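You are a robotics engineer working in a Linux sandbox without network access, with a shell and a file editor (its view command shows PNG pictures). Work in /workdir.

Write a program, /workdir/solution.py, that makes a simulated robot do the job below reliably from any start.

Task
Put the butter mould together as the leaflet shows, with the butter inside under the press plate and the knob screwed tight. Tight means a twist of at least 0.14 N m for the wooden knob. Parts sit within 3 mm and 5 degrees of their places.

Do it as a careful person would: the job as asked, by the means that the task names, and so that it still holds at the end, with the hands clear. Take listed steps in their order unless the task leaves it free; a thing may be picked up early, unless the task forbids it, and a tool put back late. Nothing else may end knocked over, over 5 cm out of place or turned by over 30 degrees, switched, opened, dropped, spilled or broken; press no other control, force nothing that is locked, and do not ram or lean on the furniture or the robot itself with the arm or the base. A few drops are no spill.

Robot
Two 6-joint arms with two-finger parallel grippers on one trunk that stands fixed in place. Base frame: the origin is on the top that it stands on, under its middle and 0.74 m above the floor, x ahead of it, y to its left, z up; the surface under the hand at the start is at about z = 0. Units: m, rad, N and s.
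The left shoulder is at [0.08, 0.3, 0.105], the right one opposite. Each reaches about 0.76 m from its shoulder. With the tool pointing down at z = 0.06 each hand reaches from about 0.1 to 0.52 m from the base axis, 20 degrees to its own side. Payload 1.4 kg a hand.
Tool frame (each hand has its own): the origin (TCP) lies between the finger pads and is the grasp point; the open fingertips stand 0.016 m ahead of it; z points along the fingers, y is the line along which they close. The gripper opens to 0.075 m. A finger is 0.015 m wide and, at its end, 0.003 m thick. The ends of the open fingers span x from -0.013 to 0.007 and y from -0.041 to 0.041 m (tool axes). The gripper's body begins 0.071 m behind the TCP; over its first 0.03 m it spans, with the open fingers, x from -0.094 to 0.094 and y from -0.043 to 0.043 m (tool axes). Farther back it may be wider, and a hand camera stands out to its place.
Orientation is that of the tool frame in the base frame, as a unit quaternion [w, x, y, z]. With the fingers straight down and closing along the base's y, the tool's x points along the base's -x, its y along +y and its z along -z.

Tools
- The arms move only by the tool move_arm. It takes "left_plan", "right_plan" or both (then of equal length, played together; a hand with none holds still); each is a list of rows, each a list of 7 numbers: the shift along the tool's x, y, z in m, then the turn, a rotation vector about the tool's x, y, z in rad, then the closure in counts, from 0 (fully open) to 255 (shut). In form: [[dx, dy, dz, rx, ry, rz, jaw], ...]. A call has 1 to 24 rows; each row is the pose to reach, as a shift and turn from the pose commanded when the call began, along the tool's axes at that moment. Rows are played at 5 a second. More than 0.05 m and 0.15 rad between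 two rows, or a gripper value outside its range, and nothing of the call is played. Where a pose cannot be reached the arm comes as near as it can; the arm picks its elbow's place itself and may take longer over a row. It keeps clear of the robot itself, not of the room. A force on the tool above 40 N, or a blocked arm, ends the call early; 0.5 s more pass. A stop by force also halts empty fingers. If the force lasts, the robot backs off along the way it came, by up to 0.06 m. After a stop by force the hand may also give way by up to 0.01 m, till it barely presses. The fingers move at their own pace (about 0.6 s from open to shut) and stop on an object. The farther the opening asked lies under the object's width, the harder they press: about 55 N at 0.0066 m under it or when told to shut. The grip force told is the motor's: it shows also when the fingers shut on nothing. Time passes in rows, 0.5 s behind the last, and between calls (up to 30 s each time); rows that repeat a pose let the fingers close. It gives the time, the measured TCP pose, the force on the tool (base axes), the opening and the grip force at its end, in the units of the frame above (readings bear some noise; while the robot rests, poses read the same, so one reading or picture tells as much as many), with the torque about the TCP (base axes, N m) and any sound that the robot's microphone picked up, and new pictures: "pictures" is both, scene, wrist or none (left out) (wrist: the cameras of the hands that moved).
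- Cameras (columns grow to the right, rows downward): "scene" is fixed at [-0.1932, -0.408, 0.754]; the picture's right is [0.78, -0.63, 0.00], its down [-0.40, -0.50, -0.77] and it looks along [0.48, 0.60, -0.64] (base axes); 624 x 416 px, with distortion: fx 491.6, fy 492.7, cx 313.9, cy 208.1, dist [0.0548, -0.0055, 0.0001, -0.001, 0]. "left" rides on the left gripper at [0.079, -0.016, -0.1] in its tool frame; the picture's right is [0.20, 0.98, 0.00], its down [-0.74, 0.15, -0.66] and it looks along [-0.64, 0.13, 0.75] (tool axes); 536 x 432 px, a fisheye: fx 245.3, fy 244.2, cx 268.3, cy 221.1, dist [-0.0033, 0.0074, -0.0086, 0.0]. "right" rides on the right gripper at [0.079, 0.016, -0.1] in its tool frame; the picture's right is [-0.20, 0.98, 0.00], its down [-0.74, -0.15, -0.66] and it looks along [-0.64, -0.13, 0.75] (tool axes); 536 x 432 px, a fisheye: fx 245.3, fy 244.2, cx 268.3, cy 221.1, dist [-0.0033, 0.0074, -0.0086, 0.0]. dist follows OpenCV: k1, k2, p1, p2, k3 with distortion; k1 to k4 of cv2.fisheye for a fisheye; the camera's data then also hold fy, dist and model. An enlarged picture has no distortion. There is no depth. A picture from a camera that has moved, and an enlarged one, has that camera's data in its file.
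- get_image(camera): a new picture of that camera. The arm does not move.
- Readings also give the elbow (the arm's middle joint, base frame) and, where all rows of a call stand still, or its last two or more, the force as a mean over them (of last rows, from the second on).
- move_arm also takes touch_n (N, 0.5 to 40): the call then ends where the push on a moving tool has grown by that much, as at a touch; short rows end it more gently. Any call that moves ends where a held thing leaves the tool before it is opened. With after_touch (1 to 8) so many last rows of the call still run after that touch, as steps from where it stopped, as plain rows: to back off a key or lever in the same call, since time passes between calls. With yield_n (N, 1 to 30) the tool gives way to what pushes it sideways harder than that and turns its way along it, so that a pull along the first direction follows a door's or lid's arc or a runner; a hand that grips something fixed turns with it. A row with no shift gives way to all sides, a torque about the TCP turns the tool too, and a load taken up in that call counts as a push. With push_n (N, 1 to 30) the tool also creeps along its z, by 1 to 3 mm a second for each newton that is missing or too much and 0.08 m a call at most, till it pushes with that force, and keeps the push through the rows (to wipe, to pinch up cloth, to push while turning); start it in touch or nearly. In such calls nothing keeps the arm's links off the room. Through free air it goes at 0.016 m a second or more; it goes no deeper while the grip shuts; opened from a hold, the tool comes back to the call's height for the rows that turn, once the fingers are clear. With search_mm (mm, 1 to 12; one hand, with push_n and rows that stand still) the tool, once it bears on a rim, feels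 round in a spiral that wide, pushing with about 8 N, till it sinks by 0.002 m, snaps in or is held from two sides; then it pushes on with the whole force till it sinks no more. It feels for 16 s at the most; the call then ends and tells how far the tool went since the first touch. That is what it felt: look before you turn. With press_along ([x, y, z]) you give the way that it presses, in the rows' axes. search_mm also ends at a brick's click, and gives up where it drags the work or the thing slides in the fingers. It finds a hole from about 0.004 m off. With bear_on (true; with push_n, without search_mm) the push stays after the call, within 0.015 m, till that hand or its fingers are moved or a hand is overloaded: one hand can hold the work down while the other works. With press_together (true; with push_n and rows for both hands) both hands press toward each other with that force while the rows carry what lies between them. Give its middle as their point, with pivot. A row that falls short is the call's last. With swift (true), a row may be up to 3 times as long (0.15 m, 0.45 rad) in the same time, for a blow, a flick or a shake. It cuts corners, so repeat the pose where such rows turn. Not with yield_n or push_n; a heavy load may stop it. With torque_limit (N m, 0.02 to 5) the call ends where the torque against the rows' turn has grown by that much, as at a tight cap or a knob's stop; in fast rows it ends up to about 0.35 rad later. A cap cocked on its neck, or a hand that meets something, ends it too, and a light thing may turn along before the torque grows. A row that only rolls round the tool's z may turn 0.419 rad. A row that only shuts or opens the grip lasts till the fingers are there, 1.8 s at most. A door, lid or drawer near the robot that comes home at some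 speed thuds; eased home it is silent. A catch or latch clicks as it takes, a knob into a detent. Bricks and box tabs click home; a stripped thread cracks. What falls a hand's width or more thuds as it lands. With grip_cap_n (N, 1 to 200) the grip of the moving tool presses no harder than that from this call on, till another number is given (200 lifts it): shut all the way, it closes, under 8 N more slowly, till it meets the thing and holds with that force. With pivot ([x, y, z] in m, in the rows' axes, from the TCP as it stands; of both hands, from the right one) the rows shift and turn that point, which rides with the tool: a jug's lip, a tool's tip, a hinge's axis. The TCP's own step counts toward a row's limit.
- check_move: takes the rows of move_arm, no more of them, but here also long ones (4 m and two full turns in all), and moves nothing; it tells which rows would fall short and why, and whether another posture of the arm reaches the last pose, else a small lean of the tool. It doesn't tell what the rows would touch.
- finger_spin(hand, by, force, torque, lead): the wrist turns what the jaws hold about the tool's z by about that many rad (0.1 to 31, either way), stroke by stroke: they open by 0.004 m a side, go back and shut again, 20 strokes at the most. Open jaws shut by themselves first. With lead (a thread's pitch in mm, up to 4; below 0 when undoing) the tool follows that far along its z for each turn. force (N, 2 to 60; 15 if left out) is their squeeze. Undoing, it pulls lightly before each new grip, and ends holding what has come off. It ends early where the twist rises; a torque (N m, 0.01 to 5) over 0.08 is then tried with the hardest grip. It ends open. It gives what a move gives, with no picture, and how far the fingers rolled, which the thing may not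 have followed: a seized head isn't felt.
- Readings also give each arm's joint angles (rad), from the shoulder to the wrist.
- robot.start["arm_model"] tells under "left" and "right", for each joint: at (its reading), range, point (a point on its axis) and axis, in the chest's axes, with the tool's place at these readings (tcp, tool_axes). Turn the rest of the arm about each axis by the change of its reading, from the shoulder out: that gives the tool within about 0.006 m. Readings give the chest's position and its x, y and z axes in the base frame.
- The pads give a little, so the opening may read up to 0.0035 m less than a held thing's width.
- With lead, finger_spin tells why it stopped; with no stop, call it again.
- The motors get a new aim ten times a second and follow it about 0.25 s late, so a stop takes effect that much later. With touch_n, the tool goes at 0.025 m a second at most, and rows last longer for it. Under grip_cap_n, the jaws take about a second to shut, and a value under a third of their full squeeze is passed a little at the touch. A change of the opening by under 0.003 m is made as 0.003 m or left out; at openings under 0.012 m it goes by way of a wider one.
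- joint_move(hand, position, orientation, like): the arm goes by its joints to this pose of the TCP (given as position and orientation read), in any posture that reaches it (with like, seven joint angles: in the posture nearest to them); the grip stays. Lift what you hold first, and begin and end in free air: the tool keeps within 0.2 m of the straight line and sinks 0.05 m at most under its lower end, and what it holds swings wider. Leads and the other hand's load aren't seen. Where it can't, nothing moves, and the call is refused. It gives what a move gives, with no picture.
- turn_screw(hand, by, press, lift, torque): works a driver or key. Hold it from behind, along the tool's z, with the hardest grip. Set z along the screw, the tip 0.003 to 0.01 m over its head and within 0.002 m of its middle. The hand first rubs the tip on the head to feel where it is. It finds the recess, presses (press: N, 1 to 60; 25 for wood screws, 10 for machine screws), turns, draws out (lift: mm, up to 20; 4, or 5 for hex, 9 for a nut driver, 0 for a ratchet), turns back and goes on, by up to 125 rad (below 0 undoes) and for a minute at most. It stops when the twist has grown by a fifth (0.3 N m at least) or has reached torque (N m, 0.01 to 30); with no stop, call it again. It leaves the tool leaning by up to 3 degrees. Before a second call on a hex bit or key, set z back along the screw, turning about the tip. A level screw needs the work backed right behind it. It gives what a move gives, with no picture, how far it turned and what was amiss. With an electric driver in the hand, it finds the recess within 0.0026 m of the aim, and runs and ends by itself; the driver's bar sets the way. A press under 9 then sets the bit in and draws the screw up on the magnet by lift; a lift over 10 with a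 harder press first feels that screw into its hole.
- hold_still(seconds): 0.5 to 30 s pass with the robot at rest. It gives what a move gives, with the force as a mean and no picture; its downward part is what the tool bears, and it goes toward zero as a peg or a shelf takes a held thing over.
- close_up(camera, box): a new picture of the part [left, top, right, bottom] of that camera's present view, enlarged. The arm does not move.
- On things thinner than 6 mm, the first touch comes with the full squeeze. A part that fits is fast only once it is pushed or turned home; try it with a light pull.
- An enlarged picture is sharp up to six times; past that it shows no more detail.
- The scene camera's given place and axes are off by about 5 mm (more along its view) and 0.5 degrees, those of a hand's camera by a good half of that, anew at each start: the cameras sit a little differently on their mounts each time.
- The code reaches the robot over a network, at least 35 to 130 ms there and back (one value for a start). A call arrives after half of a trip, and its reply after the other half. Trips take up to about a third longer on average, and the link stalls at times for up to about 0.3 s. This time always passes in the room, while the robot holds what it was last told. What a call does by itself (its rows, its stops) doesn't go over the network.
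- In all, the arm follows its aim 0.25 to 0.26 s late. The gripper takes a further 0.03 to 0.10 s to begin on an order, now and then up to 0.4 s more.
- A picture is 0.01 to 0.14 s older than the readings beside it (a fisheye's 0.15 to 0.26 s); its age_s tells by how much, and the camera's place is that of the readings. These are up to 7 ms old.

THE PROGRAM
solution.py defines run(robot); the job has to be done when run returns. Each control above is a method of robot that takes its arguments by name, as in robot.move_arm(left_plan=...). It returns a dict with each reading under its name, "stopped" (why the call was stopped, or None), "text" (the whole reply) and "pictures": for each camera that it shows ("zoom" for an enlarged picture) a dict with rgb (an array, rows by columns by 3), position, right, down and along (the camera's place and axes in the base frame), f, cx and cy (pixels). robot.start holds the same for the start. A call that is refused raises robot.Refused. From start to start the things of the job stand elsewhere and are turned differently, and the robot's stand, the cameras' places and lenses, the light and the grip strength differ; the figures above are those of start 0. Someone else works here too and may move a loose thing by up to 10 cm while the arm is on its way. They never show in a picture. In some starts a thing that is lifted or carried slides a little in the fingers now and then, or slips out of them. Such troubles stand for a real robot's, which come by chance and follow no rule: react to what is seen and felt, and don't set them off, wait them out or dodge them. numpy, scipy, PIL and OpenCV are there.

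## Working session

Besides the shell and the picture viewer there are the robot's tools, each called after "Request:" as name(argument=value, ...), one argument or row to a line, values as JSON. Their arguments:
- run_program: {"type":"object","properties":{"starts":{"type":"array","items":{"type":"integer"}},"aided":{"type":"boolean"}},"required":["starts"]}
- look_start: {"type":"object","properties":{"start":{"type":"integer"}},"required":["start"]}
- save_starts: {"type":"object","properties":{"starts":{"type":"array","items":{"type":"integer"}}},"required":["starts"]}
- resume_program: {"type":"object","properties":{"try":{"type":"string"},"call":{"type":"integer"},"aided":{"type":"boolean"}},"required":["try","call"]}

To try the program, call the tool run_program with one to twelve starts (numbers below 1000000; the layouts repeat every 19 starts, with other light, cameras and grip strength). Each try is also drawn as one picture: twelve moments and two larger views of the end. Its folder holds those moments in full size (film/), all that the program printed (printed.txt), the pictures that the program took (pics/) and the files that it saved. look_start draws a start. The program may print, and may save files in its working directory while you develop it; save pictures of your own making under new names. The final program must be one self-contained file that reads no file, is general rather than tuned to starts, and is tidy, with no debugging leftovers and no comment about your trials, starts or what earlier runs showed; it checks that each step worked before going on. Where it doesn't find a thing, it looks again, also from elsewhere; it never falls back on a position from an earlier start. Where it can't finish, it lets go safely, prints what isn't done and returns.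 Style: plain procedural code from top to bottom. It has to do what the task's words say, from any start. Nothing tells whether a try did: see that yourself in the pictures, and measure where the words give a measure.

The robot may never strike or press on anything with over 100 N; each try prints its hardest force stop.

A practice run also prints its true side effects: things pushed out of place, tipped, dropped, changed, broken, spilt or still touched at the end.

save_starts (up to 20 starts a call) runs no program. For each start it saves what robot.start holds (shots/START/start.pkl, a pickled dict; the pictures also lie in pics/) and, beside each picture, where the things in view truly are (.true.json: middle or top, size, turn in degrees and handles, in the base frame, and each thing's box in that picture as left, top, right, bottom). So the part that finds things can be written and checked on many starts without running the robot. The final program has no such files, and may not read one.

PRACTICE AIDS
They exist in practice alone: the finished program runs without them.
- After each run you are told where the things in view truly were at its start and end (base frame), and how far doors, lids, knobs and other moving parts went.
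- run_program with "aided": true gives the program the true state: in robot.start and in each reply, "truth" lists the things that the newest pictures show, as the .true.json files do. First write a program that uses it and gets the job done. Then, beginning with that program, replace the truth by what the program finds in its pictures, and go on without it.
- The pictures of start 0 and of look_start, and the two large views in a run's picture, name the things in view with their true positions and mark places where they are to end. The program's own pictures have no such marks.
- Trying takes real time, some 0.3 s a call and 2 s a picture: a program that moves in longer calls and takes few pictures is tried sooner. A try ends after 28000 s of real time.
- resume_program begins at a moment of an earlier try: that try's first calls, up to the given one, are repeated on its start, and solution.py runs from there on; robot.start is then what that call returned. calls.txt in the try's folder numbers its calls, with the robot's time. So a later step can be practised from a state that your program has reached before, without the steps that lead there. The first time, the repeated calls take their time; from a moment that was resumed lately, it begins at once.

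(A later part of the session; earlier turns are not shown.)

```bash
cd /workdir; cat solution.py | sed -n 1,520p
```

```text
"""Puts the butter mould together: sides, ends, clamps, butter, press plate, knob.

Every part has an edge model that is fitted to the hand cameras' pictures.  A first
look round finds the parts and calibrates both arms.  Each part is then picked up,
lined up with its place by sight, felt home, and checked before the next one.
Poses are 4 x 4 matrices in the base frame, in metres; shapes are given in millimetres.
"""
import itertools
from types import SimpleNamespace

import cv2
import numpy as np
from scipy.linalg import eigh
from scipy.optimize import least_squares
from scipy.spatial import ConvexHull
from scipy.spatial.transform import Rotation

MM = 1e-3
DEG = np.pi / 180
HANDS = ('left', 'right')
RANDOM = np.random.default_rng(0)


class Trouble(Exception):
    """A step did not work out; the text says why."""


# ---------------------------------------------------------------- poses

def pose(rotation=np.eye(3), position=(0, 0, 0)):
    T = np.eye(4)
    T[:3, :3] = rotation
    T[:3, 3] = position
    return T


def shift(x=0.0, y=0.0, z=0.0):
    return pose(position=(x, y, z))


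def turn(axis, angle):
    """Rotation(s) about the x, y or z axis (0, 1, 2)."""
    T = np.tile(np.eye(4), np.shape(angle) + (1, 1))
    i, j = (axis + 1) % 3, (axis + 2) % 3
    T[..., i, i] = T[..., j, j] = np.cos(angle)
    T[..., j, i] = np.sin(angle)
    T[..., i, j] = -np.sin(angle)
    return T


def flat(x, y, z, yaw):
    """Upright pose(s) at a place, turned by yaw."""
    x, y, z, yaw = np.broadcast_arrays(x, y, z, yaw)
    T = turn(2, yaw)
    T[..., :3, 3] = np.stack([x, y, z], -1)
    return T


def inv(T):
    return np.linalg.inv(T)


def moved(T, points):
    return points @ np.swapaxes(T[..., :3, :3], -1, -2) + (T[:3, 3] if T.ndim == 2 else T[..., None, :3, 3])


def from_step(step):
    """Pose from a shift and a rotation vector."""
    return pose(Rotation.from_rotvec(step[3:]).as_matrix(), step[:3])


def to_step(T):
    return np.r_[T[:3, 3], Rotation.from_matrix(T[:3, :3]).as_rotvec()]


def about(point, T):
    """The motion T carried out about a point instead of the origin."""
    return shift(*point) @ T @ shift(*-np.asarray(point))


def unit(v):
    return v / (np.linalg.norm(v, axis=-1, keepdims=True) + 1e-12)


def yaw_of(T):
    return np.arctan2(T[1, 0] - T[0, 1], T[0, 0] + T[1, 1])


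def spread(mm, degrees):
    """Sizes for the three shifts and the three turns of a step."""
    return np.r_[np.broadcast_to(mm, 3) * MM, np.broadcast_to(degrees, 3) * DEG]


QUARTER_TURNS = np.array([pose(R) for R in Rotation.create_group('O').as_matrix().round()])


# ---------------------------------------------------------------- shapes
# A shape holds samples of its edges (point, direction, the normals of the two faces
# that meet there, length, colour, the radius it is rounded to) and the convex pieces that it is made of.

# Mean and spread of each material: log brightness, log red/green, log green/blue,
# all taken against the table top's own.
COLOURS = {
    'table': ((-0.1, 0.0, 0.0), (0.4, 0.03, 0.04)),
    'wood': ((0.0, 0.1, 0.2), (0.45, 0.05, 0.065)),
    'walnut': ((-0.7, 0.15, 0.04), (0.45, 0.08, 0.1)),
    'red': ((-0.65, 0.78, -0.03), (0.5, 0.22, 0.12)),
    'yellow': ((0.3, -0.02, 0.47), (0.35, 0.05, 0.13)),
    'slate': ((-0.5, -0.22, -0.23), (0.4, 0.045, 0.05)),
    'white': ((0.45, -0.11, -0.09), (0.3, 0.04, 0.06)),
    'black': ((-1.5, -0.18, -0.22), (0.4, 0.07, 0.09)),
}
COLOUR = {name: i for i, name in enumerate(COLOURS)}
EDGE_KEYS = ('point', 'along', 'face1', 'face2', 'length', 'smooth', 'colour', 'radius')


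def make_shape(edges, pieces):
    shape = {key: np.array(values) for key, values in zip(EDGE_KEYS, zip(*edges))}
    shape['pieces'] = pieces
    return with_planes(shape)


def with_planes(shape):
    planes = [np.unique(ConvexHull(piece).equations.round(7), axis=0) for piece in shape['pieces']]
    shape['planes'] = np.vstack(planes)
    shape['first'] = np.cumsum([0] + [len(p) for p in planes[:-1]])
    shape['corners'] = np.vstack(shape['pieces'])
    shape['middle'] = (shape['corners'].min(0) + shape['corners'].max(0)) / 2
    return shape


def box_corners(box):
    return np.array(list(itertools.product(*np.reshape(box, (3, 2))))) * MM


def mirrored(x0, x1, y0, y1, z0, z1):
    """A box with its mirror images in x and y."""
    return list({(*sorted((a * x0, a * x1)), *sorted((b * y0, b * y1)), z0, z1)
                 for a in (1, -1) for b in (1, -1)})


def joined_boxes(boxes, colour, radius=0.8):
    """The shape that some boxes (x0, x1, y0, y1, z0, z1) make together, with its outer edges rounded."""
    spans = np.reshape(boxes, (-1, 3, 2)).astype(float)
    grid = [np.unique(spans[:, axis]) for axis in range(3)]
    cells = np.stack(np.meshgrid(*[(g[1:] + g[:-1]) / 2 for g in grid], indexing='ij'), -1)[..., None, :]
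    full = np.pad(((cells > spans[..., 0]) & (cells < spans[..., 1])).all(-1).any(-1), 1)
    edges = []
    for a in range(3):
        b, c = (a + 1) % 3, (a + 2) % 3
        for j, k in itertools.product(range(len(grid[b])), range(len(grid[c]))):
            round_line = full.transpose(a, b, c)[1:-1, j:j + 2, k:k + 2].reshape(-1, 4)
            i = 0
            for solid, stretch in itertools.groupby(map(tuple, round_line)):
                n = len(list(stretch))
                low, high = grid[a][i] + 0.7, grid[a][i + n] - 0.7
                i += n
                if sum(solid) in (1, 3):
                    out = np.array(solid, float) @ [[1, 1], [1, -1], [-1, 1], [-1, -1]]
                    count = max(1, round((high - low) / 1.5))
                    for s in low + (np.arange(count) + 0.5) * (high - low) / count:
                        point = np.roll([s, grid[b][j], grid[c][k]], a) * MM
                        edges.append((point, np.eye(3)[a], np.eye(3)[b] * out[0], np.eye(3)[c] * out[1],
                                      (high - low) / count * MM, False, COLOUR[colour],
                                      radius * MM * (sum(solid) == 1)))
    return make_shape(edges, [box_corners(box) for box in boxes])


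def turned(profile, rims, colour):
    """A shape of revolution about z from its (radius, height) profile; rims lists its sharp corners."""
    profile = np.array([(0, profile[0][1]), *profile, (0, profile[-1][1])]) * MM
    slopes = unit(np.diff(profile, axis=0))
    normals = [np.array([dz, 0, -dr]) for dr, dz in slopes]
    step = 6 * DEG
    edges = []
    for i in rims:
        radius, z = profile[i + 1]
        for R in turn(2, np.arange(60) * step)[:, :3, :3]:
            edges.append((R @ [radius, 0, z], R[:, 1], R @ normals[i], R @ normals[i + 1],
                          radius * step, False, COLOUR[colour], 0))
    pieces = []
    half = turn(2, step / 2)[:3, :3]
    for i in range(1, len(profile) - 2):
        length = np.linalg.norm(profile[i + 1] - profile[i])
        count = max(1, round(length / (2 * MM)))
        for R in turn(2, np.arange(60) * step)[:, :3, :3]:
            for s in (np.arange(count) + 0.5) / count:
                radius, z = profile[i] + s * (profile[i + 1] - profile[i])
                edges.append((R @ [radius, 0, z], R @ [slopes[i, 0], 0, slopes[i, 1]], R @ half @ normals[i],
                              R @ half.T @ normals[i], length / count, True, COLOUR[colour], 0))
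        pieces.append(np.array([R @ [radius, 0, z] for radius, z in profile[i:i + 2]
                                for R in turn(2, np.arange(12) * 30 * DEG)[:, :3, :3]]))
    return make_shape(edges, pieces)


def combined(members):
    """One rigid shape from (shape, pose) pairs."""
    shape = {key: np.concatenate([s[key] for s, _ in members]) for key in EDGE_KEYS[4:]}
    shape['point'] = np.vstack([moved(T, s['point']) for s, T in members])
    for key in ('along', 'face1', 'face2'):
        shape[key] = np.vstack([s[key] @ T[:3, :3].T for s, T in members])
    shape['pieces'] = [moved(T, piece) for s, T in members for piece in s['pieces']]
    return with_planes(shape)


def slotted_board(x, y, z, floor, slot_x, slot_y0, slot_y1, colour):
    """A board with two slots along x."""
    return joined_boxes([(-x, x, -y, y, 0, floor), (-x, x, -slot_y0, slot_y0, 0, z)]
                        + mirrored(-x, x, slot_y1, y, 0, z) + mirrored(slot_x, x, -y, y, 0, z), colour)


# Each part's origin is the middle of its foot; x runs along it, the fingers close along y.
# A side has its grooves on the +y face.
SHAPES = {
    'base': slotted_board(120, 62, 22, 12, 100.4, 27.6, 42.4, 'wood'),
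    'side holder': slotted_board(115, 55, 24, 10, 101, 22.1, 37.9, 'slate'),
    'end holder': slotted_board(45, 55, 24, 10, 33.6, 22.8, 37.2, 'slate'),
    'side': joined_boxes([(-100, 100, -7, 2, 0, 64), (-77.6, 77.6, -7, 2, 0, 70), (-59.6, 59.6, -7, 7, 0, 70)]
                         + mirrored(72.6, 100, -7, 7, 0, 64) + mirrored(72.6, 77.6, -7, 7, 0, 70)
                         + mirrored(93.2, 100, -7, 7, 0, 70), 'wood'),
    'end': joined_boxes([(-32.5, 32.5, -6, 6, 0, 60)], 'wood'),
    'clamp': joined_boxes([(-55, 55, -7, 7, 25, 40)] + mirrored(43, 55, -7, 7, 0, 40), 'walnut'),
    'butter': joined_boxes([(-57, 57, -25, 25, 0, 50)], 'yellow', 3),
    'plate': combined([(joined_boxes([(-59, 59, -27, 27, 0, 20)], 'wood', 0.5), np.eye(4)),
                       (turned([(4, 20), (4, 32)], (0, 1), 'yellow'), np.eye(4))]),
    'knob': turned([(13, 0), (12.5, 6), (9, 14), (16, 20), (16, 33), (12, 38)], (0, 3, 4, 5), 'red'),
    'dish': joined_boxes([(-80, 80, -50, 50, 0, 4)], 'white'),
}
IN_HOLDER = (shift(0, -0.03, 0.01), shift(0, 0.03, 0.01))
for board in ('side', 'end'):
    SHAPES[board + 's'] = combined([(SHAPES[board + ' holder'], np.eye(4))] + [(SHAPES[board], T) for T in IN_HOLDER])


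def hand_shape(width):
    """The fingers and the gripper's body in the tool frame, for an opening."""
    finger = np.array([(x, y, z) for xs, ys, z in (((-7, 6), (0, 3), 16), ((-15, 7), (0, 5.5), -4),
                                                   ((-62, 9), (0, 23), -54), ((-75, 9), (0, 24), -70))
                       for x in xs for y in ys]) * MM + (0, width / 2, 0)
    return with_planes({'pieces': [finger, finger * (1, -1, 1), box_corners((-85, 9, -48, 48, -100, -64))]})


def hidden_by(shape, points, eye):
    """Which points (in the shape's frame) the shape hides from the eye."""
    normals, offsets = shape['planes'][:, :3], shape['planes'][:, 3]
    height = points @ normals.T + offsets
    rate = (eye @ normals.T + offsets) - height
    rate[np.abs(rate) < 1e-12] = 1e-12
    t = -height / rate
    enter = np.maximum.reduceat(np.where(rate < 0, t, 0), shape['first'], axis=1)
    leave = np.minimum.reduceat(np.where(rate > 0, t, 1), shape['first'], axis=1)
    return (np.maximum(enter, 0) < np.minimum(leave, 1)).any(1)


def gap_to(shape, points):
    """Roughly how far each point (in the shape's frame) lies outside the shape."""
    height = points @ shape['planes'][:, :3].T + shape['planes'][:, 3]
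    return np.maximum.reduceat(height, shape['first'], axis=-1).min(-1)


# ---------------------------------------------------------------- pictures
# A view holds the pictures taken from one place (the whole one first, then enlarged
# ones), the camera's pose, and the shapes with poses that may hide things from it.

def camera_pose(picture):
    u, _, vt = np.linalg.svd(np.c_[picture['right'], picture['down'], picture['along']])
    return pose(u @ vt, picture['position'])


def project(picture, points):
    """Pixels of points given in the camera's frame."""
    x, y, z = points[..., 0], points[..., 1], points[..., 2]
    if picture.get('model') == 'fisheye':
        radius = np.hypot(x, y) + 1e-12
        angle = np.arctan2(radius, z)
        scale = angle * np.polyval([*picture['dist'][::-1], 1], angle ** 2) / radius
        x, y = x * scale, y * scale
    else:
        x, y = x / np.maximum(z, 1e-3), y / np.maximum(z, 1e-3)
        if picture.get('model'):
            k1, k2, p1, p2, k3 = picture['dist']
            r2 = np.minimum(x * x + y * y, 2)
            scale = 1 + r2 * (k1 + r2 * (k2 + r2 * k3))
            x, y = x * scale + 2 * p1 * x * y + p2 * (r2 + 2 * x * x), y * scale + 2 * p2 * x * y + p1 * (r2 + 2 * y * y)
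    return np.stack([picture['f'] * x + picture['cx'], picture.get('fy', picture['f']) * y + picture['cy']], -1)


def in_picture(picture, pixels, margin=3):
    rows, columns = picture['rgb'].shape[:2]
    u, v = pixels[..., 0], pixels[..., 1]
    inside = (u > margin) & (v > margin) & (u < columns - 1 - margin) & (v < rows - 1 - margin)
    if picture.get('model') == 'fisheye':
        inside &= np.hypot(u - picture['cx'], v - picture['cy']) < columns / 2 - 6 - margin
    return inside


def sample(image, pixels):
    pixels = pixels.astype(np.float32)
    return cv2.remap(image, pixels[..., 0], pixels[..., 1], cv2.INTER_LINEAR, borderMode=cv2.BORDER_REPLICATE)


def tints(picture):
    """Log brightness and the two log colour ratios of each pixel."""
    light = np.log(cv2.GaussianBlur(picture['rgb'].astype(np.float32), (0, 0), 0.8) + 4)
    return np.dstack([light.mean(2), light[..., 0] - light[..., 1], light[..., 1] - light[..., 2]])


def table_tint(views):
    """The commonest warm tint on the work top, as these views of one camera show it."""
    spots = np.stack(np.meshgrid(np.arange(0.08, 0.58, 0.01), np.arange(-0.55, 0.7, 0.01), [0]), -1).reshape(-1, 3)
    seen = []
    for view in views:
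        picture = view['pictures'][0]
        pixels = project(picture, moved(inv(view['camera']), spots))
        seen.append(sample(tints(picture), pixels[None, in_picture(picture, pixels)])[0])
    seen = np.vstack(seen)
    seen = seen[(seen[:, 1] > 0.04) & (seen[:, 0] > 3.3)]
    bins = np.arange(0, 0.6, 0.01)
    counts = cv2.GaussianBlur(np.histogram2d(seen[:, 1], seen[:, 2], [bins, bins])[0], (0, 0), 2)
    mode = bins[list(np.unravel_index(counts.argmax(), counts.shape))] + 0.005
    return np.median(seen[(np.abs(seen[:, 1:] - mode) < 0.04).all(1)], 0)


def materials(view, picture):
    """For each pixel, how likely each of the materials is."""
    if 'materials' not in picture:
        tint = tints(picture) - np.float32(view['arm'].table)
        odds = np.array([(1 + cv2.transform(((tint - mean) / width) ** 2, np.ones((1, 3))) / 8) ** np.float32(-5.5)
                         / width.prod() for mean, width in np.float32(list(COLOURS.values()))])
        picture['materials'] = np.float16(odds / (odds.sum(0) + np.float32(1e-3)))
    return picture['materials']


def material_at(maps, colour, pixels):
    u = np.clip(pixels[..., 0] + 0.5, 0, maps.shape[2] - 1).astype(int)
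    v = np.clip(pixels[..., 1] + 0.5, 0, maps.shape[1] - 1).astype(int)
    return np.float32(maps[colour, v, u])


def unhidden(view, points, others):
    """Which points (in the base frame) neither the hand nor the other things hide."""
    free = np.ones(len(points), bool)
    for shape, T in list(others) + view['screens']:
        back = inv(T)
        free[free] = ~hidden_by(shape, moved(back, points[free]), moved(back, view['camera'][:3, 3]))
    return free


# ---------------------------------------------------------------- fitting shapes to pictures

def edge_marks(view, pictures, shape, T, others, reach):
    """Looks across each visible edge of the shape, in the sharpest picture that shows it.

    Gives, for each sample, how a small step of the shape moves it across its edge (in
    pixels), and the offsets and strengths of the picture's edges within reach pixels.
    """
    in_camera = inv(view['camera']) @ T
    to_eye = inv(in_camera)[:3, 3] - shape['point']
    facing1, facing2 = (to_eye * shape['face1']).sum(1), (to_eye * shape['face2']).sum(1)
    front1, front2 = facing1 > 0, facing2 > 0
    index = np.nonzero(np.where(shape['smooth'], front1 != front2, front1 | front2))[0]
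    bulge = unit(shape['face1'] * abs(facing2)[:, None] + shape['face2'] * abs(facing1)[:, None])
    rounded = shape['point'] + shape['radius'][:, None] * (bulge - shape['face1'] - shape['face2'])
    points = moved(in_camera, rounded[index])
    ahead = points + 1e-4 * shape['along'][index] @ in_camera[:3, :3].T
    best, scale = np.full(len(index), -1), np.zeros(len(index))
    for k, picture in enumerate(pictures):
        pixels = project(picture, points)
        stretch = np.linalg.norm(project(picture, ahead) - pixels, axis=1) / 1e-4
        better = in_picture(picture, pixels) & (points[:, 2] > 0.01) & (stretch > scale)
        best[better], scale[better] = k, stretch[better]
    travel = np.cumsum(scale * shape['length'][index])
    spacing = max(4.0, travel[-1] / 900)
    used = (best >= 0) & (np.diff(travel // spacing, prepend=0) > 0)
    outward = shape['face1'][index] + shape['face2'][index]
    used[used] = unhidden(view, moved(T, shape['point'][index] + 1e-4 * outward)[used], [(shape, T), *others])
    marks = []
    for k, picture in enumerate(pictures):
        mine = used & (best == k)
        if not mine.any():
            continue
        i = index[mine]
        pixels = project(picture, points[mine])
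        slope = np.stack([project(picture, points[mine] + 1e-5 * axis) - pixels for axis in in_camera[:3, :3].T], -1) / 1e-5
        tangent = unit(np.einsum('nij,nj->ni', slope, shape['along'][i]))
        normal = np.c_[-tangent[:, 1], tangent[:, 0]]
        normal *= np.where(np.einsum('ni,nij,nj->n', normal, slope, outward[mine]) < 0, -1, 1)[:, None]
        across = np.einsum('ni,nij->nj', normal, slope)
        offsets = np.arange(-reach - 4, reach + 4.1, 0.5)
        line = pixels[:, None] + offsets[:, None] * normal[:, None]
        if 'light' not in picture:
            picture['light'] = np.log(cv2.GaussianBlur(picture['rgb'].astype(np.float32), (0, 0), 0.6) + 12)
        light = sum(sample(picture['light'], line + s * tangent[:, None]) for s in (-2.2, -0.7, 0.7, 2.2)) / 4
        change = np.linalg.norm(light[:, 9:-7] - light[:, 7:-9], axis=-1)
        before, middle, after = change[:, :-2], change[:, 1:-1], change[:, 2:]
        floor = 0.035 ** 2 + (4 * np.percentile(change, 25)) ** 2
        own = material_at(materials(view, picture), shape['colour'][i][:, None], line)
        sums = np.cumsum(own, axis=1)
        inside, outside = (sums[:, 7:-11] - sums[:, 1:-17]) / 6, (sums[:, 16:-2] - sums[:, 10:-8]) / 6
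        outline = (front1 != front2)[i][:, None]
        strength = middle ** 2 / (middle ** 2 + floor) * (middle >= before) * (middle > after)
        weight = strength * np.where(outline, 0.15 + 0.35 * inside + 0.5 * inside * (1 - outside), 0.15 + 0.35 * inside)
        place = offsets[9:-9] + 0.25 * (before - after) / np.minimum(before - 2 * middle + after, -1e-9)
        top = np.argsort(-weight, axis=1)[:, :5]
        marks.append((np.c_[across, np.cross(shape['point'][i], across)],
                      *(np.take_along_axis(a, top, 1) for a in (place, weight, strength * (0.3 + 0.7 * inside)))))
    return [np.vstack(part) for part in zip(*marks)]


def converge(marks, steps, prior, origin, blurs):
    """Draws each trial step toward the nearest edges; gives the steps, their scores and information."""
    across, place, weight, _ = marks
    for blur in blurs:
        miss = place - (steps @ across.T)[..., None]
        match = weight * np.exp(-0.5 * (miss / blur) ** 2)
        share = match / (match.sum(-1, keepdims=True) + 0.12)
        noise = 2 * max(blur, 0.8) ** 2
        information = (across.T * share.sum(-1)[:, None]) @ across / noise
        pull = (share * miss).sum(-1) @ across / noise + (origin - steps) @ prior
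        steps = steps + np.linalg.solve(information + prior, pull[..., None])[..., 0]
    scores = match.max(-1).sum(-1) - 0.5 * ((steps - origin) @ prior * (steps - origin)).sum(-1)
    return steps, scores, information


def fit(view, shape, guess, doubt, others=(), widely=True):
    """Fits a shape's pose to a view.

    doubt is how far the guess may be off: three shifts and three turns along the shape's
    own axes.  Gives the pose, the share of its edges that the pictures bear out, the
    number of edge samples, the information that they give, and the ways that they face.
    """
    prior = np.diag(doubt ** -2)
    T = guess
    whole = view['pictures'][:1]
    rounds = [(whole, 18, 2.5), (whole, 7, 1.2)] if widely else []
    rounds += [(whole, 3, 0)] + [(view['pictures'], 5, 0)] * (1 + (len(view['pictures']) > 1))
    for pictures, reach, blur in rounds:
        marks = edge_marks(view, pictures, shape, T, others, reach)
        if not marks or len(marks[0]) < 15:
            return {'pose': guess, 'match': 0.0, 'count': 0, 'ways': np.zeros((2, 3, 3))}
        across, place, weight, strength = marks
        origin = to_step(inv(T) @ guess)
        steps = np.zeros((1, 6))
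        if blur:
            width = np.linalg.cholesky(inv(prior + across.T @ across / len(across) / (0.45 * reach) ** 2))
            steps = np.r_[steps, RANDOM.normal(size=(700, 6)) @ width.T * RANDOM.uniform(0.2, 1, (700, 1))]
            miss = np.float32(place[::2]) - np.float32(steps @ across[::2].T)[..., None]
            scores = (np.float32(weight[::2]) / (1 + (miss / np.float32(blur)) ** 2)).max(-1).sum(-1)
            steps = steps[np.r_[0, np.argsort(-scores)[:15]]]
        blurs = [b for b in (3, 2.5, 2, 1.6) if b <= 1.4 * blur] + [1.4, 1.2, 1, 0.9, 0.8, 0.8]
        steps, scores, information = converge(marks, steps, prior, origin, blurs)
        best = scores.argmax()
        T = T @ from_step(steps[best])
    miss = place - (across @ steps[best])[:, None]
    match = (strength * np.exp(-0.5 * (miss / 1.2) ** 2)).max(1)
    ways = unit(across[:, :3])
    return {'pose': T, 'match': match.mean(), 'count': len(across), 'information': information[best],
            'ways': np.array([ways.T * match @ ways, ways.T @ ways])}


def weakest(*fits):
    """The match that some fits have in the direction in which their edges bear the shape out least."""
    borne, asked = sum(found['ways'] for found in fits)
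    return eigh(borne, asked + 0.5 * np.eye(3), eigvals_only=True)[0]


def evidence(found):
    """How many more of a fit's edge samples are borne out than chance would bear out."""
    return (found['match'] - 0.25) * found['count']


def outline_maps(view, others):
    """Blurred materials of the view's whole picture, and where the hand and the other things leave it clear."""
    picture = view['pictures'][0]
    clear = in_picture(picture, np.stack(np.indices(picture['rgb'].shape[:2])[::-1], -1)).astype(np.uint8)
    for shape, T in view['screens'] + list(others):
        for piece in shape['pieces']:
            points = moved(inv(view['camera']) @ T, piece[::len(piece) // 17 + 1])
            mixed = (points[:, None] + np.linspace(0, 1, 5)[:, None, None, None] * (points - points[:, None])).reshape(-1, 3)
            pixels = project(picture, mixed[mixed[:, 2] > 0])
            if len(pixels):
                cv2.fillConvexPoly(clear, cv2.convexHull(np.clip(pixels, -2000, 2000).astype(np.int32)), 0)
    return np.array([cv2.GaussianBlur(np.float32(m), (0, 0), 1.2) for m in materials(view, picture)] + [clear], np.float16)


def outline_scores(views, shape, poses, depth):
    """How well the shape's colour fills its outline, and ends there, at each of the poses."""
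    sharp = np.nonzero(~shape['smooth'])[0]
    travel = np.cumsum(shape['length'][sharp])
    i = sharp[np.searchsorted(travel, (np.arange(130) + 0.5) / 130 * travel[-1])]
    point, along, face1, face2, colour = (shape[key][i] for key in ('point', 'along', 'face1', 'face2', 'colour'))
    gained, seen, most = np.zeros((3, len(poses)))
    for view, maps in views:
        picture = view['pictures'][0]
        in_camera = inv(view['camera']) @ poses
        to_eye = inv(in_camera)[:, None, :3, 3] - point
        h, s = np.nonzero(((to_eye * face1).sum(-1) > 0) != ((to_eye * face2).sum(-1) > 0))
        out = np.cross(along[s], unit(to_eye[h, s]))
        length = np.linalg.norm(out, axis=1)
        out = unit(out) * np.sign((out * (face1 + face2)[s]).sum(1))[:, None] * depth
        pair = project(picture, moved(in_camera[h], point[s, None] + out[:, None] * [[-1], [1]]))
        near = np.minimum(1, picture['f'] / 900 / np.linalg.norm(to_eye[h, s], axis=1)) ** 2
        clear = length * material_at(maps, -1, pair).min(1)
        inside, outside = material_at(maps, colour[s, None], pair).T
        paper = material_at(maps, COLOUR['white'], pair[:, 1]) * (colour[s] != COLOUR['yellow'])
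        whole = np.bincount(h, length, len(poses)) + 1e-9
        gained += np.bincount(h, near * clear * (inside * (1 - paper) - outside), len(poses)) / whole
        seen += np.bincount(h, near * clear, len(poses)) / whole
        most = np.maximum(most, np.bincount(h, near, len(poses)) / (np.bincount(h, minlength=len(poses)) + 1e-9))
    return gained / np.maximum(seen, 0.6 * most + 1e-3)


def filled(views, shape, points):
    """How much of the shape's colour the views show at each set of points."""
    total, weight = np.zeros((2, len(points)))
    for view, maps in views:
        pixels = project(view['pictures'][0], moved(inv(view['camera']), points))
        clear = material_at(maps, -1, pixels)
        total += (sum(material_at(maps, colour, pixels) for colour in np.unique(shape['colour'])) * clear).sum(1)
        weight += clear.sum(1)
    return total / np.maximum(weight, 0.5 * points.shape[1])
```

```bash
cd /workdir; cat src/c_arm.py src/e_move.py; sed -n 1,400p src/z_debug.py
```

```text
# ---------------------------------------------------------------- arms
# An arm's joints truly stand at their readings plus fixed offsets, plus what shifts the tool by a
# fixed step, and its camera sits a little off its given mount.  Hand poses are true poses, not readings.

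JOINTS = [0, 1, 3, 4, 5, 6]
AXES = (2, 1, 1, 1, 0, 2)
SQUARE = np.array([0, 0, 1, 1, 1, 0]) * np.pi / 2
DOWN = turn(1, np.pi)
OPEN = 0.075


def read_pose(reply, hand):
    w, x, y, z = reply[hand + '_orientation']
    return pose(Rotation.from_quat([x, y, z, w]).as_matrix(), reply[hand + '_position'])


def make_arm(start, hand):
    """An arm's geometry at the joint angles SQUARE, where the tool points down, and its state."""
    model = start['arm_model'][hand]
    axes, points, at, limits = (np.array(model[key])[JOINTS] for key in ('axis', 'point', 'at', 'range'))
    points += start['chest position']
    T = np.eye(4)
    for k in range(6):
        swing = about(points[k], from_step(np.r_[0, 0, 0, unit(axes[k]) * (SQUARE[k] - at[k])]))
        axes[k], points[k] = T[:3, :3] @ axes[k], moved(T, points[k])
        T = T @ swing
    points[:, 1] = points[0, 1]
    points[4:] = points[5, 0], points[0, 1], points[4, 2]
    tool = read_pose(start, hand)
    given_mount = inv(tool) @ camera_pose(start['pictures'][hand])
    return SimpleNamespace(hand=hand, side=np.sign(points[0, 1]), points=points, limits=limits, tool=T @ tool,
                           signs=np.sign(axes[range(6), AXES]), given_mount=given_mount, mount=given_mount,
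                           offsets=np.zeros(6), shift=np.zeros(3), joints=at, width=start[hand + '_width'],
                           force=0.0, aim=tool, opening=OPEN, holds=None, grip=None)


def forward(arm, joints):
    """Tool pose(s) at joint angles."""
    T = np.eye(4)
    for k in range(6):
        T = T @ about(arm.points[k], turn(AXES[k], arm.signs[k] * (joints[..., k] - SQUARE[k])))
    return T @ arm.tool


def backward(arm, T):
    """Joint angles for tool pose(s), elbow up; NaN where out of reach."""
    M = T @ inv(arm.tool)
    wrist = M[..., :3, :3] @ arm.points[5] + M[..., :3, 3] - arm.points[0]
    swing = np.arctan2(wrist[..., 1], wrist[..., 0])
    R = turn(2, -swing) @ M
    pitch = np.arctan2(R[..., 0, 2], R[..., 2, 2])
    tip, roll = np.arcsin(-np.clip(R[..., 1, 2], -1, 1)), np.arctan2(R[..., 1, 0], R[..., 1, 1])
    foot, upper, fore, link = np.diff(arm.points[:5, 2] + 1j * arm.points[:5, 0])
    span = wrist[..., 2] + 1j * np.hypot(wrist[..., 0], wrist[..., 1]) - foot - link * np.exp(1j * pitch)
    cosine = (abs(span) ** 2 - abs(upper) ** 2 - abs(fore) ** 2) / (2 * abs(upper * fore))
    elbow = np.arccos(np.where(abs(cosine) < 1, cosine, np.nan)) - np.angle(fore / upper)
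    shoulder = np.angle(span * np.conj(upper + fore * np.exp(1j * elbow)))
    return np.stack([swing, shoulder, elbow, pitch - shoulder - elbow, tip, roll], -1) * arm.signs + SQUARE


def true_joints(arm, joints):
    """The angles at which the joints stand at their readings."""
    nudged = backward(arm, shift(*arm.shift / 100) @ forward(arm, joints))
    return joints + arm.offsets + 100 * (nudged - joints)


def hand_at(arm, joints):
    """True hand pose(s) at joint readings."""
    return forward(arm, true_joints(arm, joints))


def joints_at(arm, T, rounds=8):
    """Joint readings at true hand pose(s)."""
    joints = rough = backward(arm, shift(*-arm.shift) @ T) - arm.offsets
    for _ in range(rounds):
        joints = np.clip(joints + np.nan_to_num(backward(arm, T) - true_joints(arm, joints)), rough - 0.05, rough + 0.05)
    return joints


def hand_pose(arm):
    return hand_at(arm, arm.joints)


def slack(arm, T):
    """How far (rad) the joints and their readings stay from their limits, and the elbow from straight, at hand pose(s)."""
    joints = np.array([backward(arm, T), joints_at(arm, T, 0)])
    room = np.minimum(joints - arm.limits[:, 0], arm.limits[:, 1] - joints).min(-1)
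    return np.nan_to_num(np.minimum(room, joints[..., 2] - 0.55).min(0), nan=-1.0)


# ---------------------------------------------------------------- moving and looking

FRICTION = 0.22 * DEG  # by about this much a moving joint trails its command


def note(world, reply):
    """Takes over the readings of a reply, and notices a part that has slipped out."""
    for arm in world.arms:
        arm.joints = backward(arm, read_pose(reply, arm.hand))
        arm.width, arm.force = reply[arm.hand + '_width'], reply[arm.hand + '_finger_force']
    for arm in world.arms:
        part = arm.holds
        if part:
            part.pose = hand_pose(arm) @ arm.grip
        if part and (arm.width < arm.grasp.width - 0.008 or arm.force < 1.2):
            arm.holds, arm.opening, part.lost = None, OPEN, True
            raise Trouble(f'the {part.kind} slipped out of the fingers')


def play(world, arm, aims, **options):
    """Plays rows of tool poses, as the readings have them; arm.aim keeps the one that was last commanded."""
    jaw = round(255 * (1 - arm.opening / OPEN))
    for _ in range(len(aims) // 24 + 4):
        chunk = aims[:24]
        rows = [[*map(float, to_step(T)), jaw] for T in inv(arm.aim) @ chunk]
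        reply = world.robot.move_arm(**{arm.hand + '_plan': rows}, **options)
        stopped = reply['stopped'] or ''
        arm.aim = read_pose(reply, arm.hand) if stopped else chunk[-1]
        note(world, reply)
        if 'left the tool' in stopped:
            # Soft butter that gives between the fingers passes for lost; note has checked that it is there.
            aims = aims[np.linalg.norm(chunk - arm.aim, axis=(1, 2)).argmin():]
        elif stopped and 'torque_limit' not in options:
            break
        elif stopped or len(aims) <= 24:
            return reply
        else:
            aims = aims[24:]
    raise Trouble('a move was stopped: ' + stopped)


def readings_at(arm, poses):
    """The joint readings at hand poses."""
    joints = joints_at(arm, np.reshape(poses, (-1, 4, 4)))
    allowed = np.clip(joints, *arm.limits.T)
    if not (abs(joints - allowed) < 0.08).all():
        raise Trouble('the way is out of reach')
    return allowed


def paced(arm, joints, stride):
    """Rows that follow a path of joint readings, at most stride and 0.14 rad apart."""
    rows, aims = [arm.aim], forward(arm, joints)
    while len(aims):
        ahead = np.array([to_step(T) for T in inv(rows[-1]) @ aims])
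        sizes = np.maximum(np.linalg.norm(ahead[:, :3], axis=1) / stride, np.linalg.norm(ahead[:, 3:], axis=1) / 0.14)
        within = np.argmax(np.r_[sizes, 2] > 1)
        rows.append(aims[within - 1] if within else rows[-1] @ from_step(ahead[0] / np.ceil(sizes[0])))
        aims = aims[within:]
    return np.array(rows[1:] + rows[-1:])


def follow(world, arm, poses, stride=0.035):
    """Moves the hand to a pose in free air, or along a path."""
    play(world, arm, paced(arm, readings_at(arm, poses), stride))


def settle(world, arm, poses, stride=0.035):
    """As follow, but a fading shake frees the joints of their friction, so that the sag that is left can be taken out."""
    joints = readings_at(arm, poses)
    shake = np.outer(np.linspace(0.8, 0, 11) * (-1) ** np.arange(11) * DEG, (1, 1, -1, 1, 1, 1))
    reply = play(world, arm, np.vstack([paced(arm, joints, stride), forward(arm, joints[-1] + shake)]))
    arm.aim = read_pose(reply, arm.hand)


def feel(world, arm, poses):
    """Plays hand poses that lie close together, one a row, with each joint's command ahead by its friction."""
    joints = readings_at(arm, poses)
    lead = FRICTION * np.tanh(np.diff(joints, axis=0, prepend=[arm.joints]) / (0.1 * DEG))
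    play(world, arm, np.vstack([paced(arm, joints[:1] + lead[:1], 0.01)[:-1], forward(arm, joints + lead)]))


def set_fingers(world, arm, opening, **options):
    arm.opening = opening
    return play(world, arm, np.array([arm.aim] * 2), **options)


def way_to(arm, T):
    """Poses that bring the hand, with its load, to T by way of the carrying height."""
    points = hand_points(max(arm.width, arm.opening))
    if arm.holds:
        points = np.vstack([points, moved(arm.grip, arm.holds.shape['corners'])])
    return route(arm, hand_pose(arm), T, points)


def rest(world, arm):
    """Takes an arm out of the way."""
    T = station(arm, *REST)
    if np.linalg.norm((hand_pose(arm) - T)[:3, 3]) > 0.03:
        follow(world, arm, way_to(arm, T))


def partner(world, arm):
    return next(other for other in world.arms if other is not arm)


def look(world, arm):
    """A view from the hand's camera."""
    picture = world.robot.get_image(camera=arm.hand)['pictures'][arm.hand]
    arm.joints = backward(arm, camera_pose(picture) @ inv(arm.given_mount))
    other = partner(world, arm)
    return posed({'pictures': [picture], 'arm': arm, 'joints': arm.joints,
                  'screens': [(hand_shape(arm.width), None), (whole_hand(other.width), hand_pose(other))]})


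def posed(view):
    """Sets a view's camera and hand where the arm's present calibration puts them."""
    hand = hand_at(view['arm'], view['joints'])
    view['camera'] = hand @ view['arm'].mount
    view['screens'][0] = view['screens'][0][0], hand
    return view


def enlarge(world, view, points, least=130):
    """Adds to the view an enlarged picture of what lies round some points."""
    whole = view['pictures'][0]
    pixels = project(whole, moved(inv(view['camera']), np.reshape(points, (-1, 3))))
    pixels = pixels[in_picture(whole, pixels)]
    if len(pixels):
        middle = (pixels.min(0) + pixels.max(0)) / 2
        half = np.clip(np.ptp(pixels, axis=0).max() + 12, least, 300) / 2
        corner = np.clip(middle - half, 0, np.array(whole['rgb'].shape[1::-1]) - 2 * half)
        box = [int(v) for v in (*corner, *(corner + 2 * half))]
        view['pictures'].append(world.robot.close_up(camera=view['arm'].hand, box=box)['pictures']['zoom'])


def close_view(world, arm, thing):
    view = look(world, arm)
    enlarge(world, view, moved(thing.pose, thing.shape['point']))
    return view


def overlay(view, items, k=0, scale=1.0):
    pic=view['pictures'][k];im=cv2.resize(pic['rgb'],None,fx=scale,fy=scale,interpolation=cv2.INTER_CUBIC)
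    for n,(shape,T) in enumerate(items):
        eye=moved(inv(T),view['camera'][:3,3])-shape['point'];f1=(eye*shape['face1']).sum(1)>0;f2=(eye*shape['face2']).sum(1)>0
        ok=np.where(shape['smooth'],f1!=f2,f1|f2);ok[1::2]&=shape['smooth'][1::2]
        X=moved(T,shape['point']+1e-4*(shape['face1']+shape['face2']))[ok];X=moved(T,shape['point'])[ok][unhidden(view,X,items)]
        X=moved(inv(view['camera']),X);X=X[X[:,2]>.01]
        for u,v in (project(pic,X)+.5)*scale-.5:
            if abs(u)<5000 and abs(v)<5000: cv2.circle(im,(int(u*16),int(v*16)),9,[(0,255,0),(0,255,255),(255,0,255)][n%3],-1,cv2.LINE_AA,4)
    return im


np.set_printoptions(suppress=True,linewidth=200,precision=1)
SHOT=[0]
def snap(view,items,name):
    SHOT[0]+=1
    ims=[cv2.copyMakeBorder(overlay(view,items,k),0,536-p['rgb'].shape[0],0,0,0) for k,p in enumerate(view['pictures'])]
    cv2.imwrite('v%03d_%s.jpg'%(SHOT[0],name),np.hstack(ims)[...,::-1],[1,92])
def mmdeg(T): return to_step(T)/spread(1,1)
import pickle,sys,time,copy
KEEP=[False]
def bare(view):
    return dict(view,pictures=[{k:v for k,v in p.items() if k not in('tints','light','materials')} for p in view['pictures']])
def keep(name,view,*rest):
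    if KEEP[0]: pickle.dump((bare(view),*rest),open('k%03d_%s.pkl'%(SHOT[0]+1,name),'wb'))
class Counted:
    def __init__(s,robot,n=0): s.r=robot;s.n=n;s.truth={};s.alltruth=[];s.last=robot.start
    def __getattr__(s,k):
        f=getattr(s.r,k)
        if not callable(f) or isinstance(f,type): return f
        def g(*a,**kw):
            s.n+=1;r=f(*a,**kw);s.last=r
            if r.get('truth'): s.truth=r['truth'];s.alltruth=(s.alltruth+[r['truth']])[-16:]
            if r.get('stopped') or 'heard' in r['text'].lower() or 'sound' in r['text'].lower(): print('   [call %d %s: %s | %s]'%(s.n,k,r.get('stopped'),[l for l in r['text'].splitlines() if 'heard' in l.lower() or 'sound' in l.lower()]))
            return r
        return g
def checkpoint(world,name,*more,quiet=False):
    r=world.robot;world.robot=None
    for a in world.arms: a.lens={k:v for k,v in a.lens.items() if k not in('tints','light','materials')}
    pickle.dump((r.n,world,*more),open(name+'.pkl','wb'));world.robot=r
    print('CHECKPOINT',name,r.n,file=sys.stdout if quiet else sys.__stdout__)
def restore(robot,path):
    n,world,*more=pickle.load(open('/workdir/runs/'+path+'.pkl','rb'));world.robot=Counted(robot,n)
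    return (world,*more)
def true_height(world,part,place):
    P=world.mould.pose@place;z=place[2,3]
    return [('true %.0f'%((t['foot_top_z'][0]-z)*1e3),t.get('tilt')) for t in world.robot.truth if part.kind in t['name'] and 'holder' not in t['name'] and 'dish' not in t['name'] and np.linalg.norm(t['centre'][:2]-P[:2,3])<.025]
def logged(f):
    def run(robot):
        out=sys.stdout;sys.stdout=open('full.txt','w',buffering=1)
        try: f(robot)
        finally: sys.stdout.close();sys.stdout=out
    return run
LIMIT=[4]
def true_near(world,thing,T):
    c=moved(T,thing.shape['middle']);k={'base':'mould base'}.get(thing.kind,thing.kind)
    L=[t for t in world.robot.truth if k in t['name'] and 'holder' not in t['name'] and 'dish' not in t['name']]
    if not L: return None
    t=min(L,key=lambda t:np.linalg.norm(t['centre']-c));return 'err',(c-t['centre'])*1e3,'tilt',t.get('tilt'),'vs %.0f'%np.degrees(np.arccos(np.clip(T[2,2],-1,1)))
def keep_seek(world,views,thing,area,T):
    SHOT[0]+=1
    ims=[overlay(v,[(thing.shape,T)]) for v in views[:4]];ims+=[cv2.resize(overlay(views[1],[(thing.shape,T)],-1),(536,432))]*(len(ims)<4)
    cv2.imwrite('v%03d_seek_%s.jpg'%(SHOT[0],thing.kind),np.vstack([np.hstack(ims[:2]),np.hstack(ims[2:])])[...,::-1],[1,92])
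    r=world.robot;world.robot=None
    pickle.dump((world,[bare(v) for v in views],thing,area,T,getattr(r,'alltruth',None)),open('k%03d_seek.pkl'%SHOT[0],'wb'));world.robot=r
def begin(robot):
    world=make_world(robot);survey(world);take_stock(world);return world
ALL=[]
```

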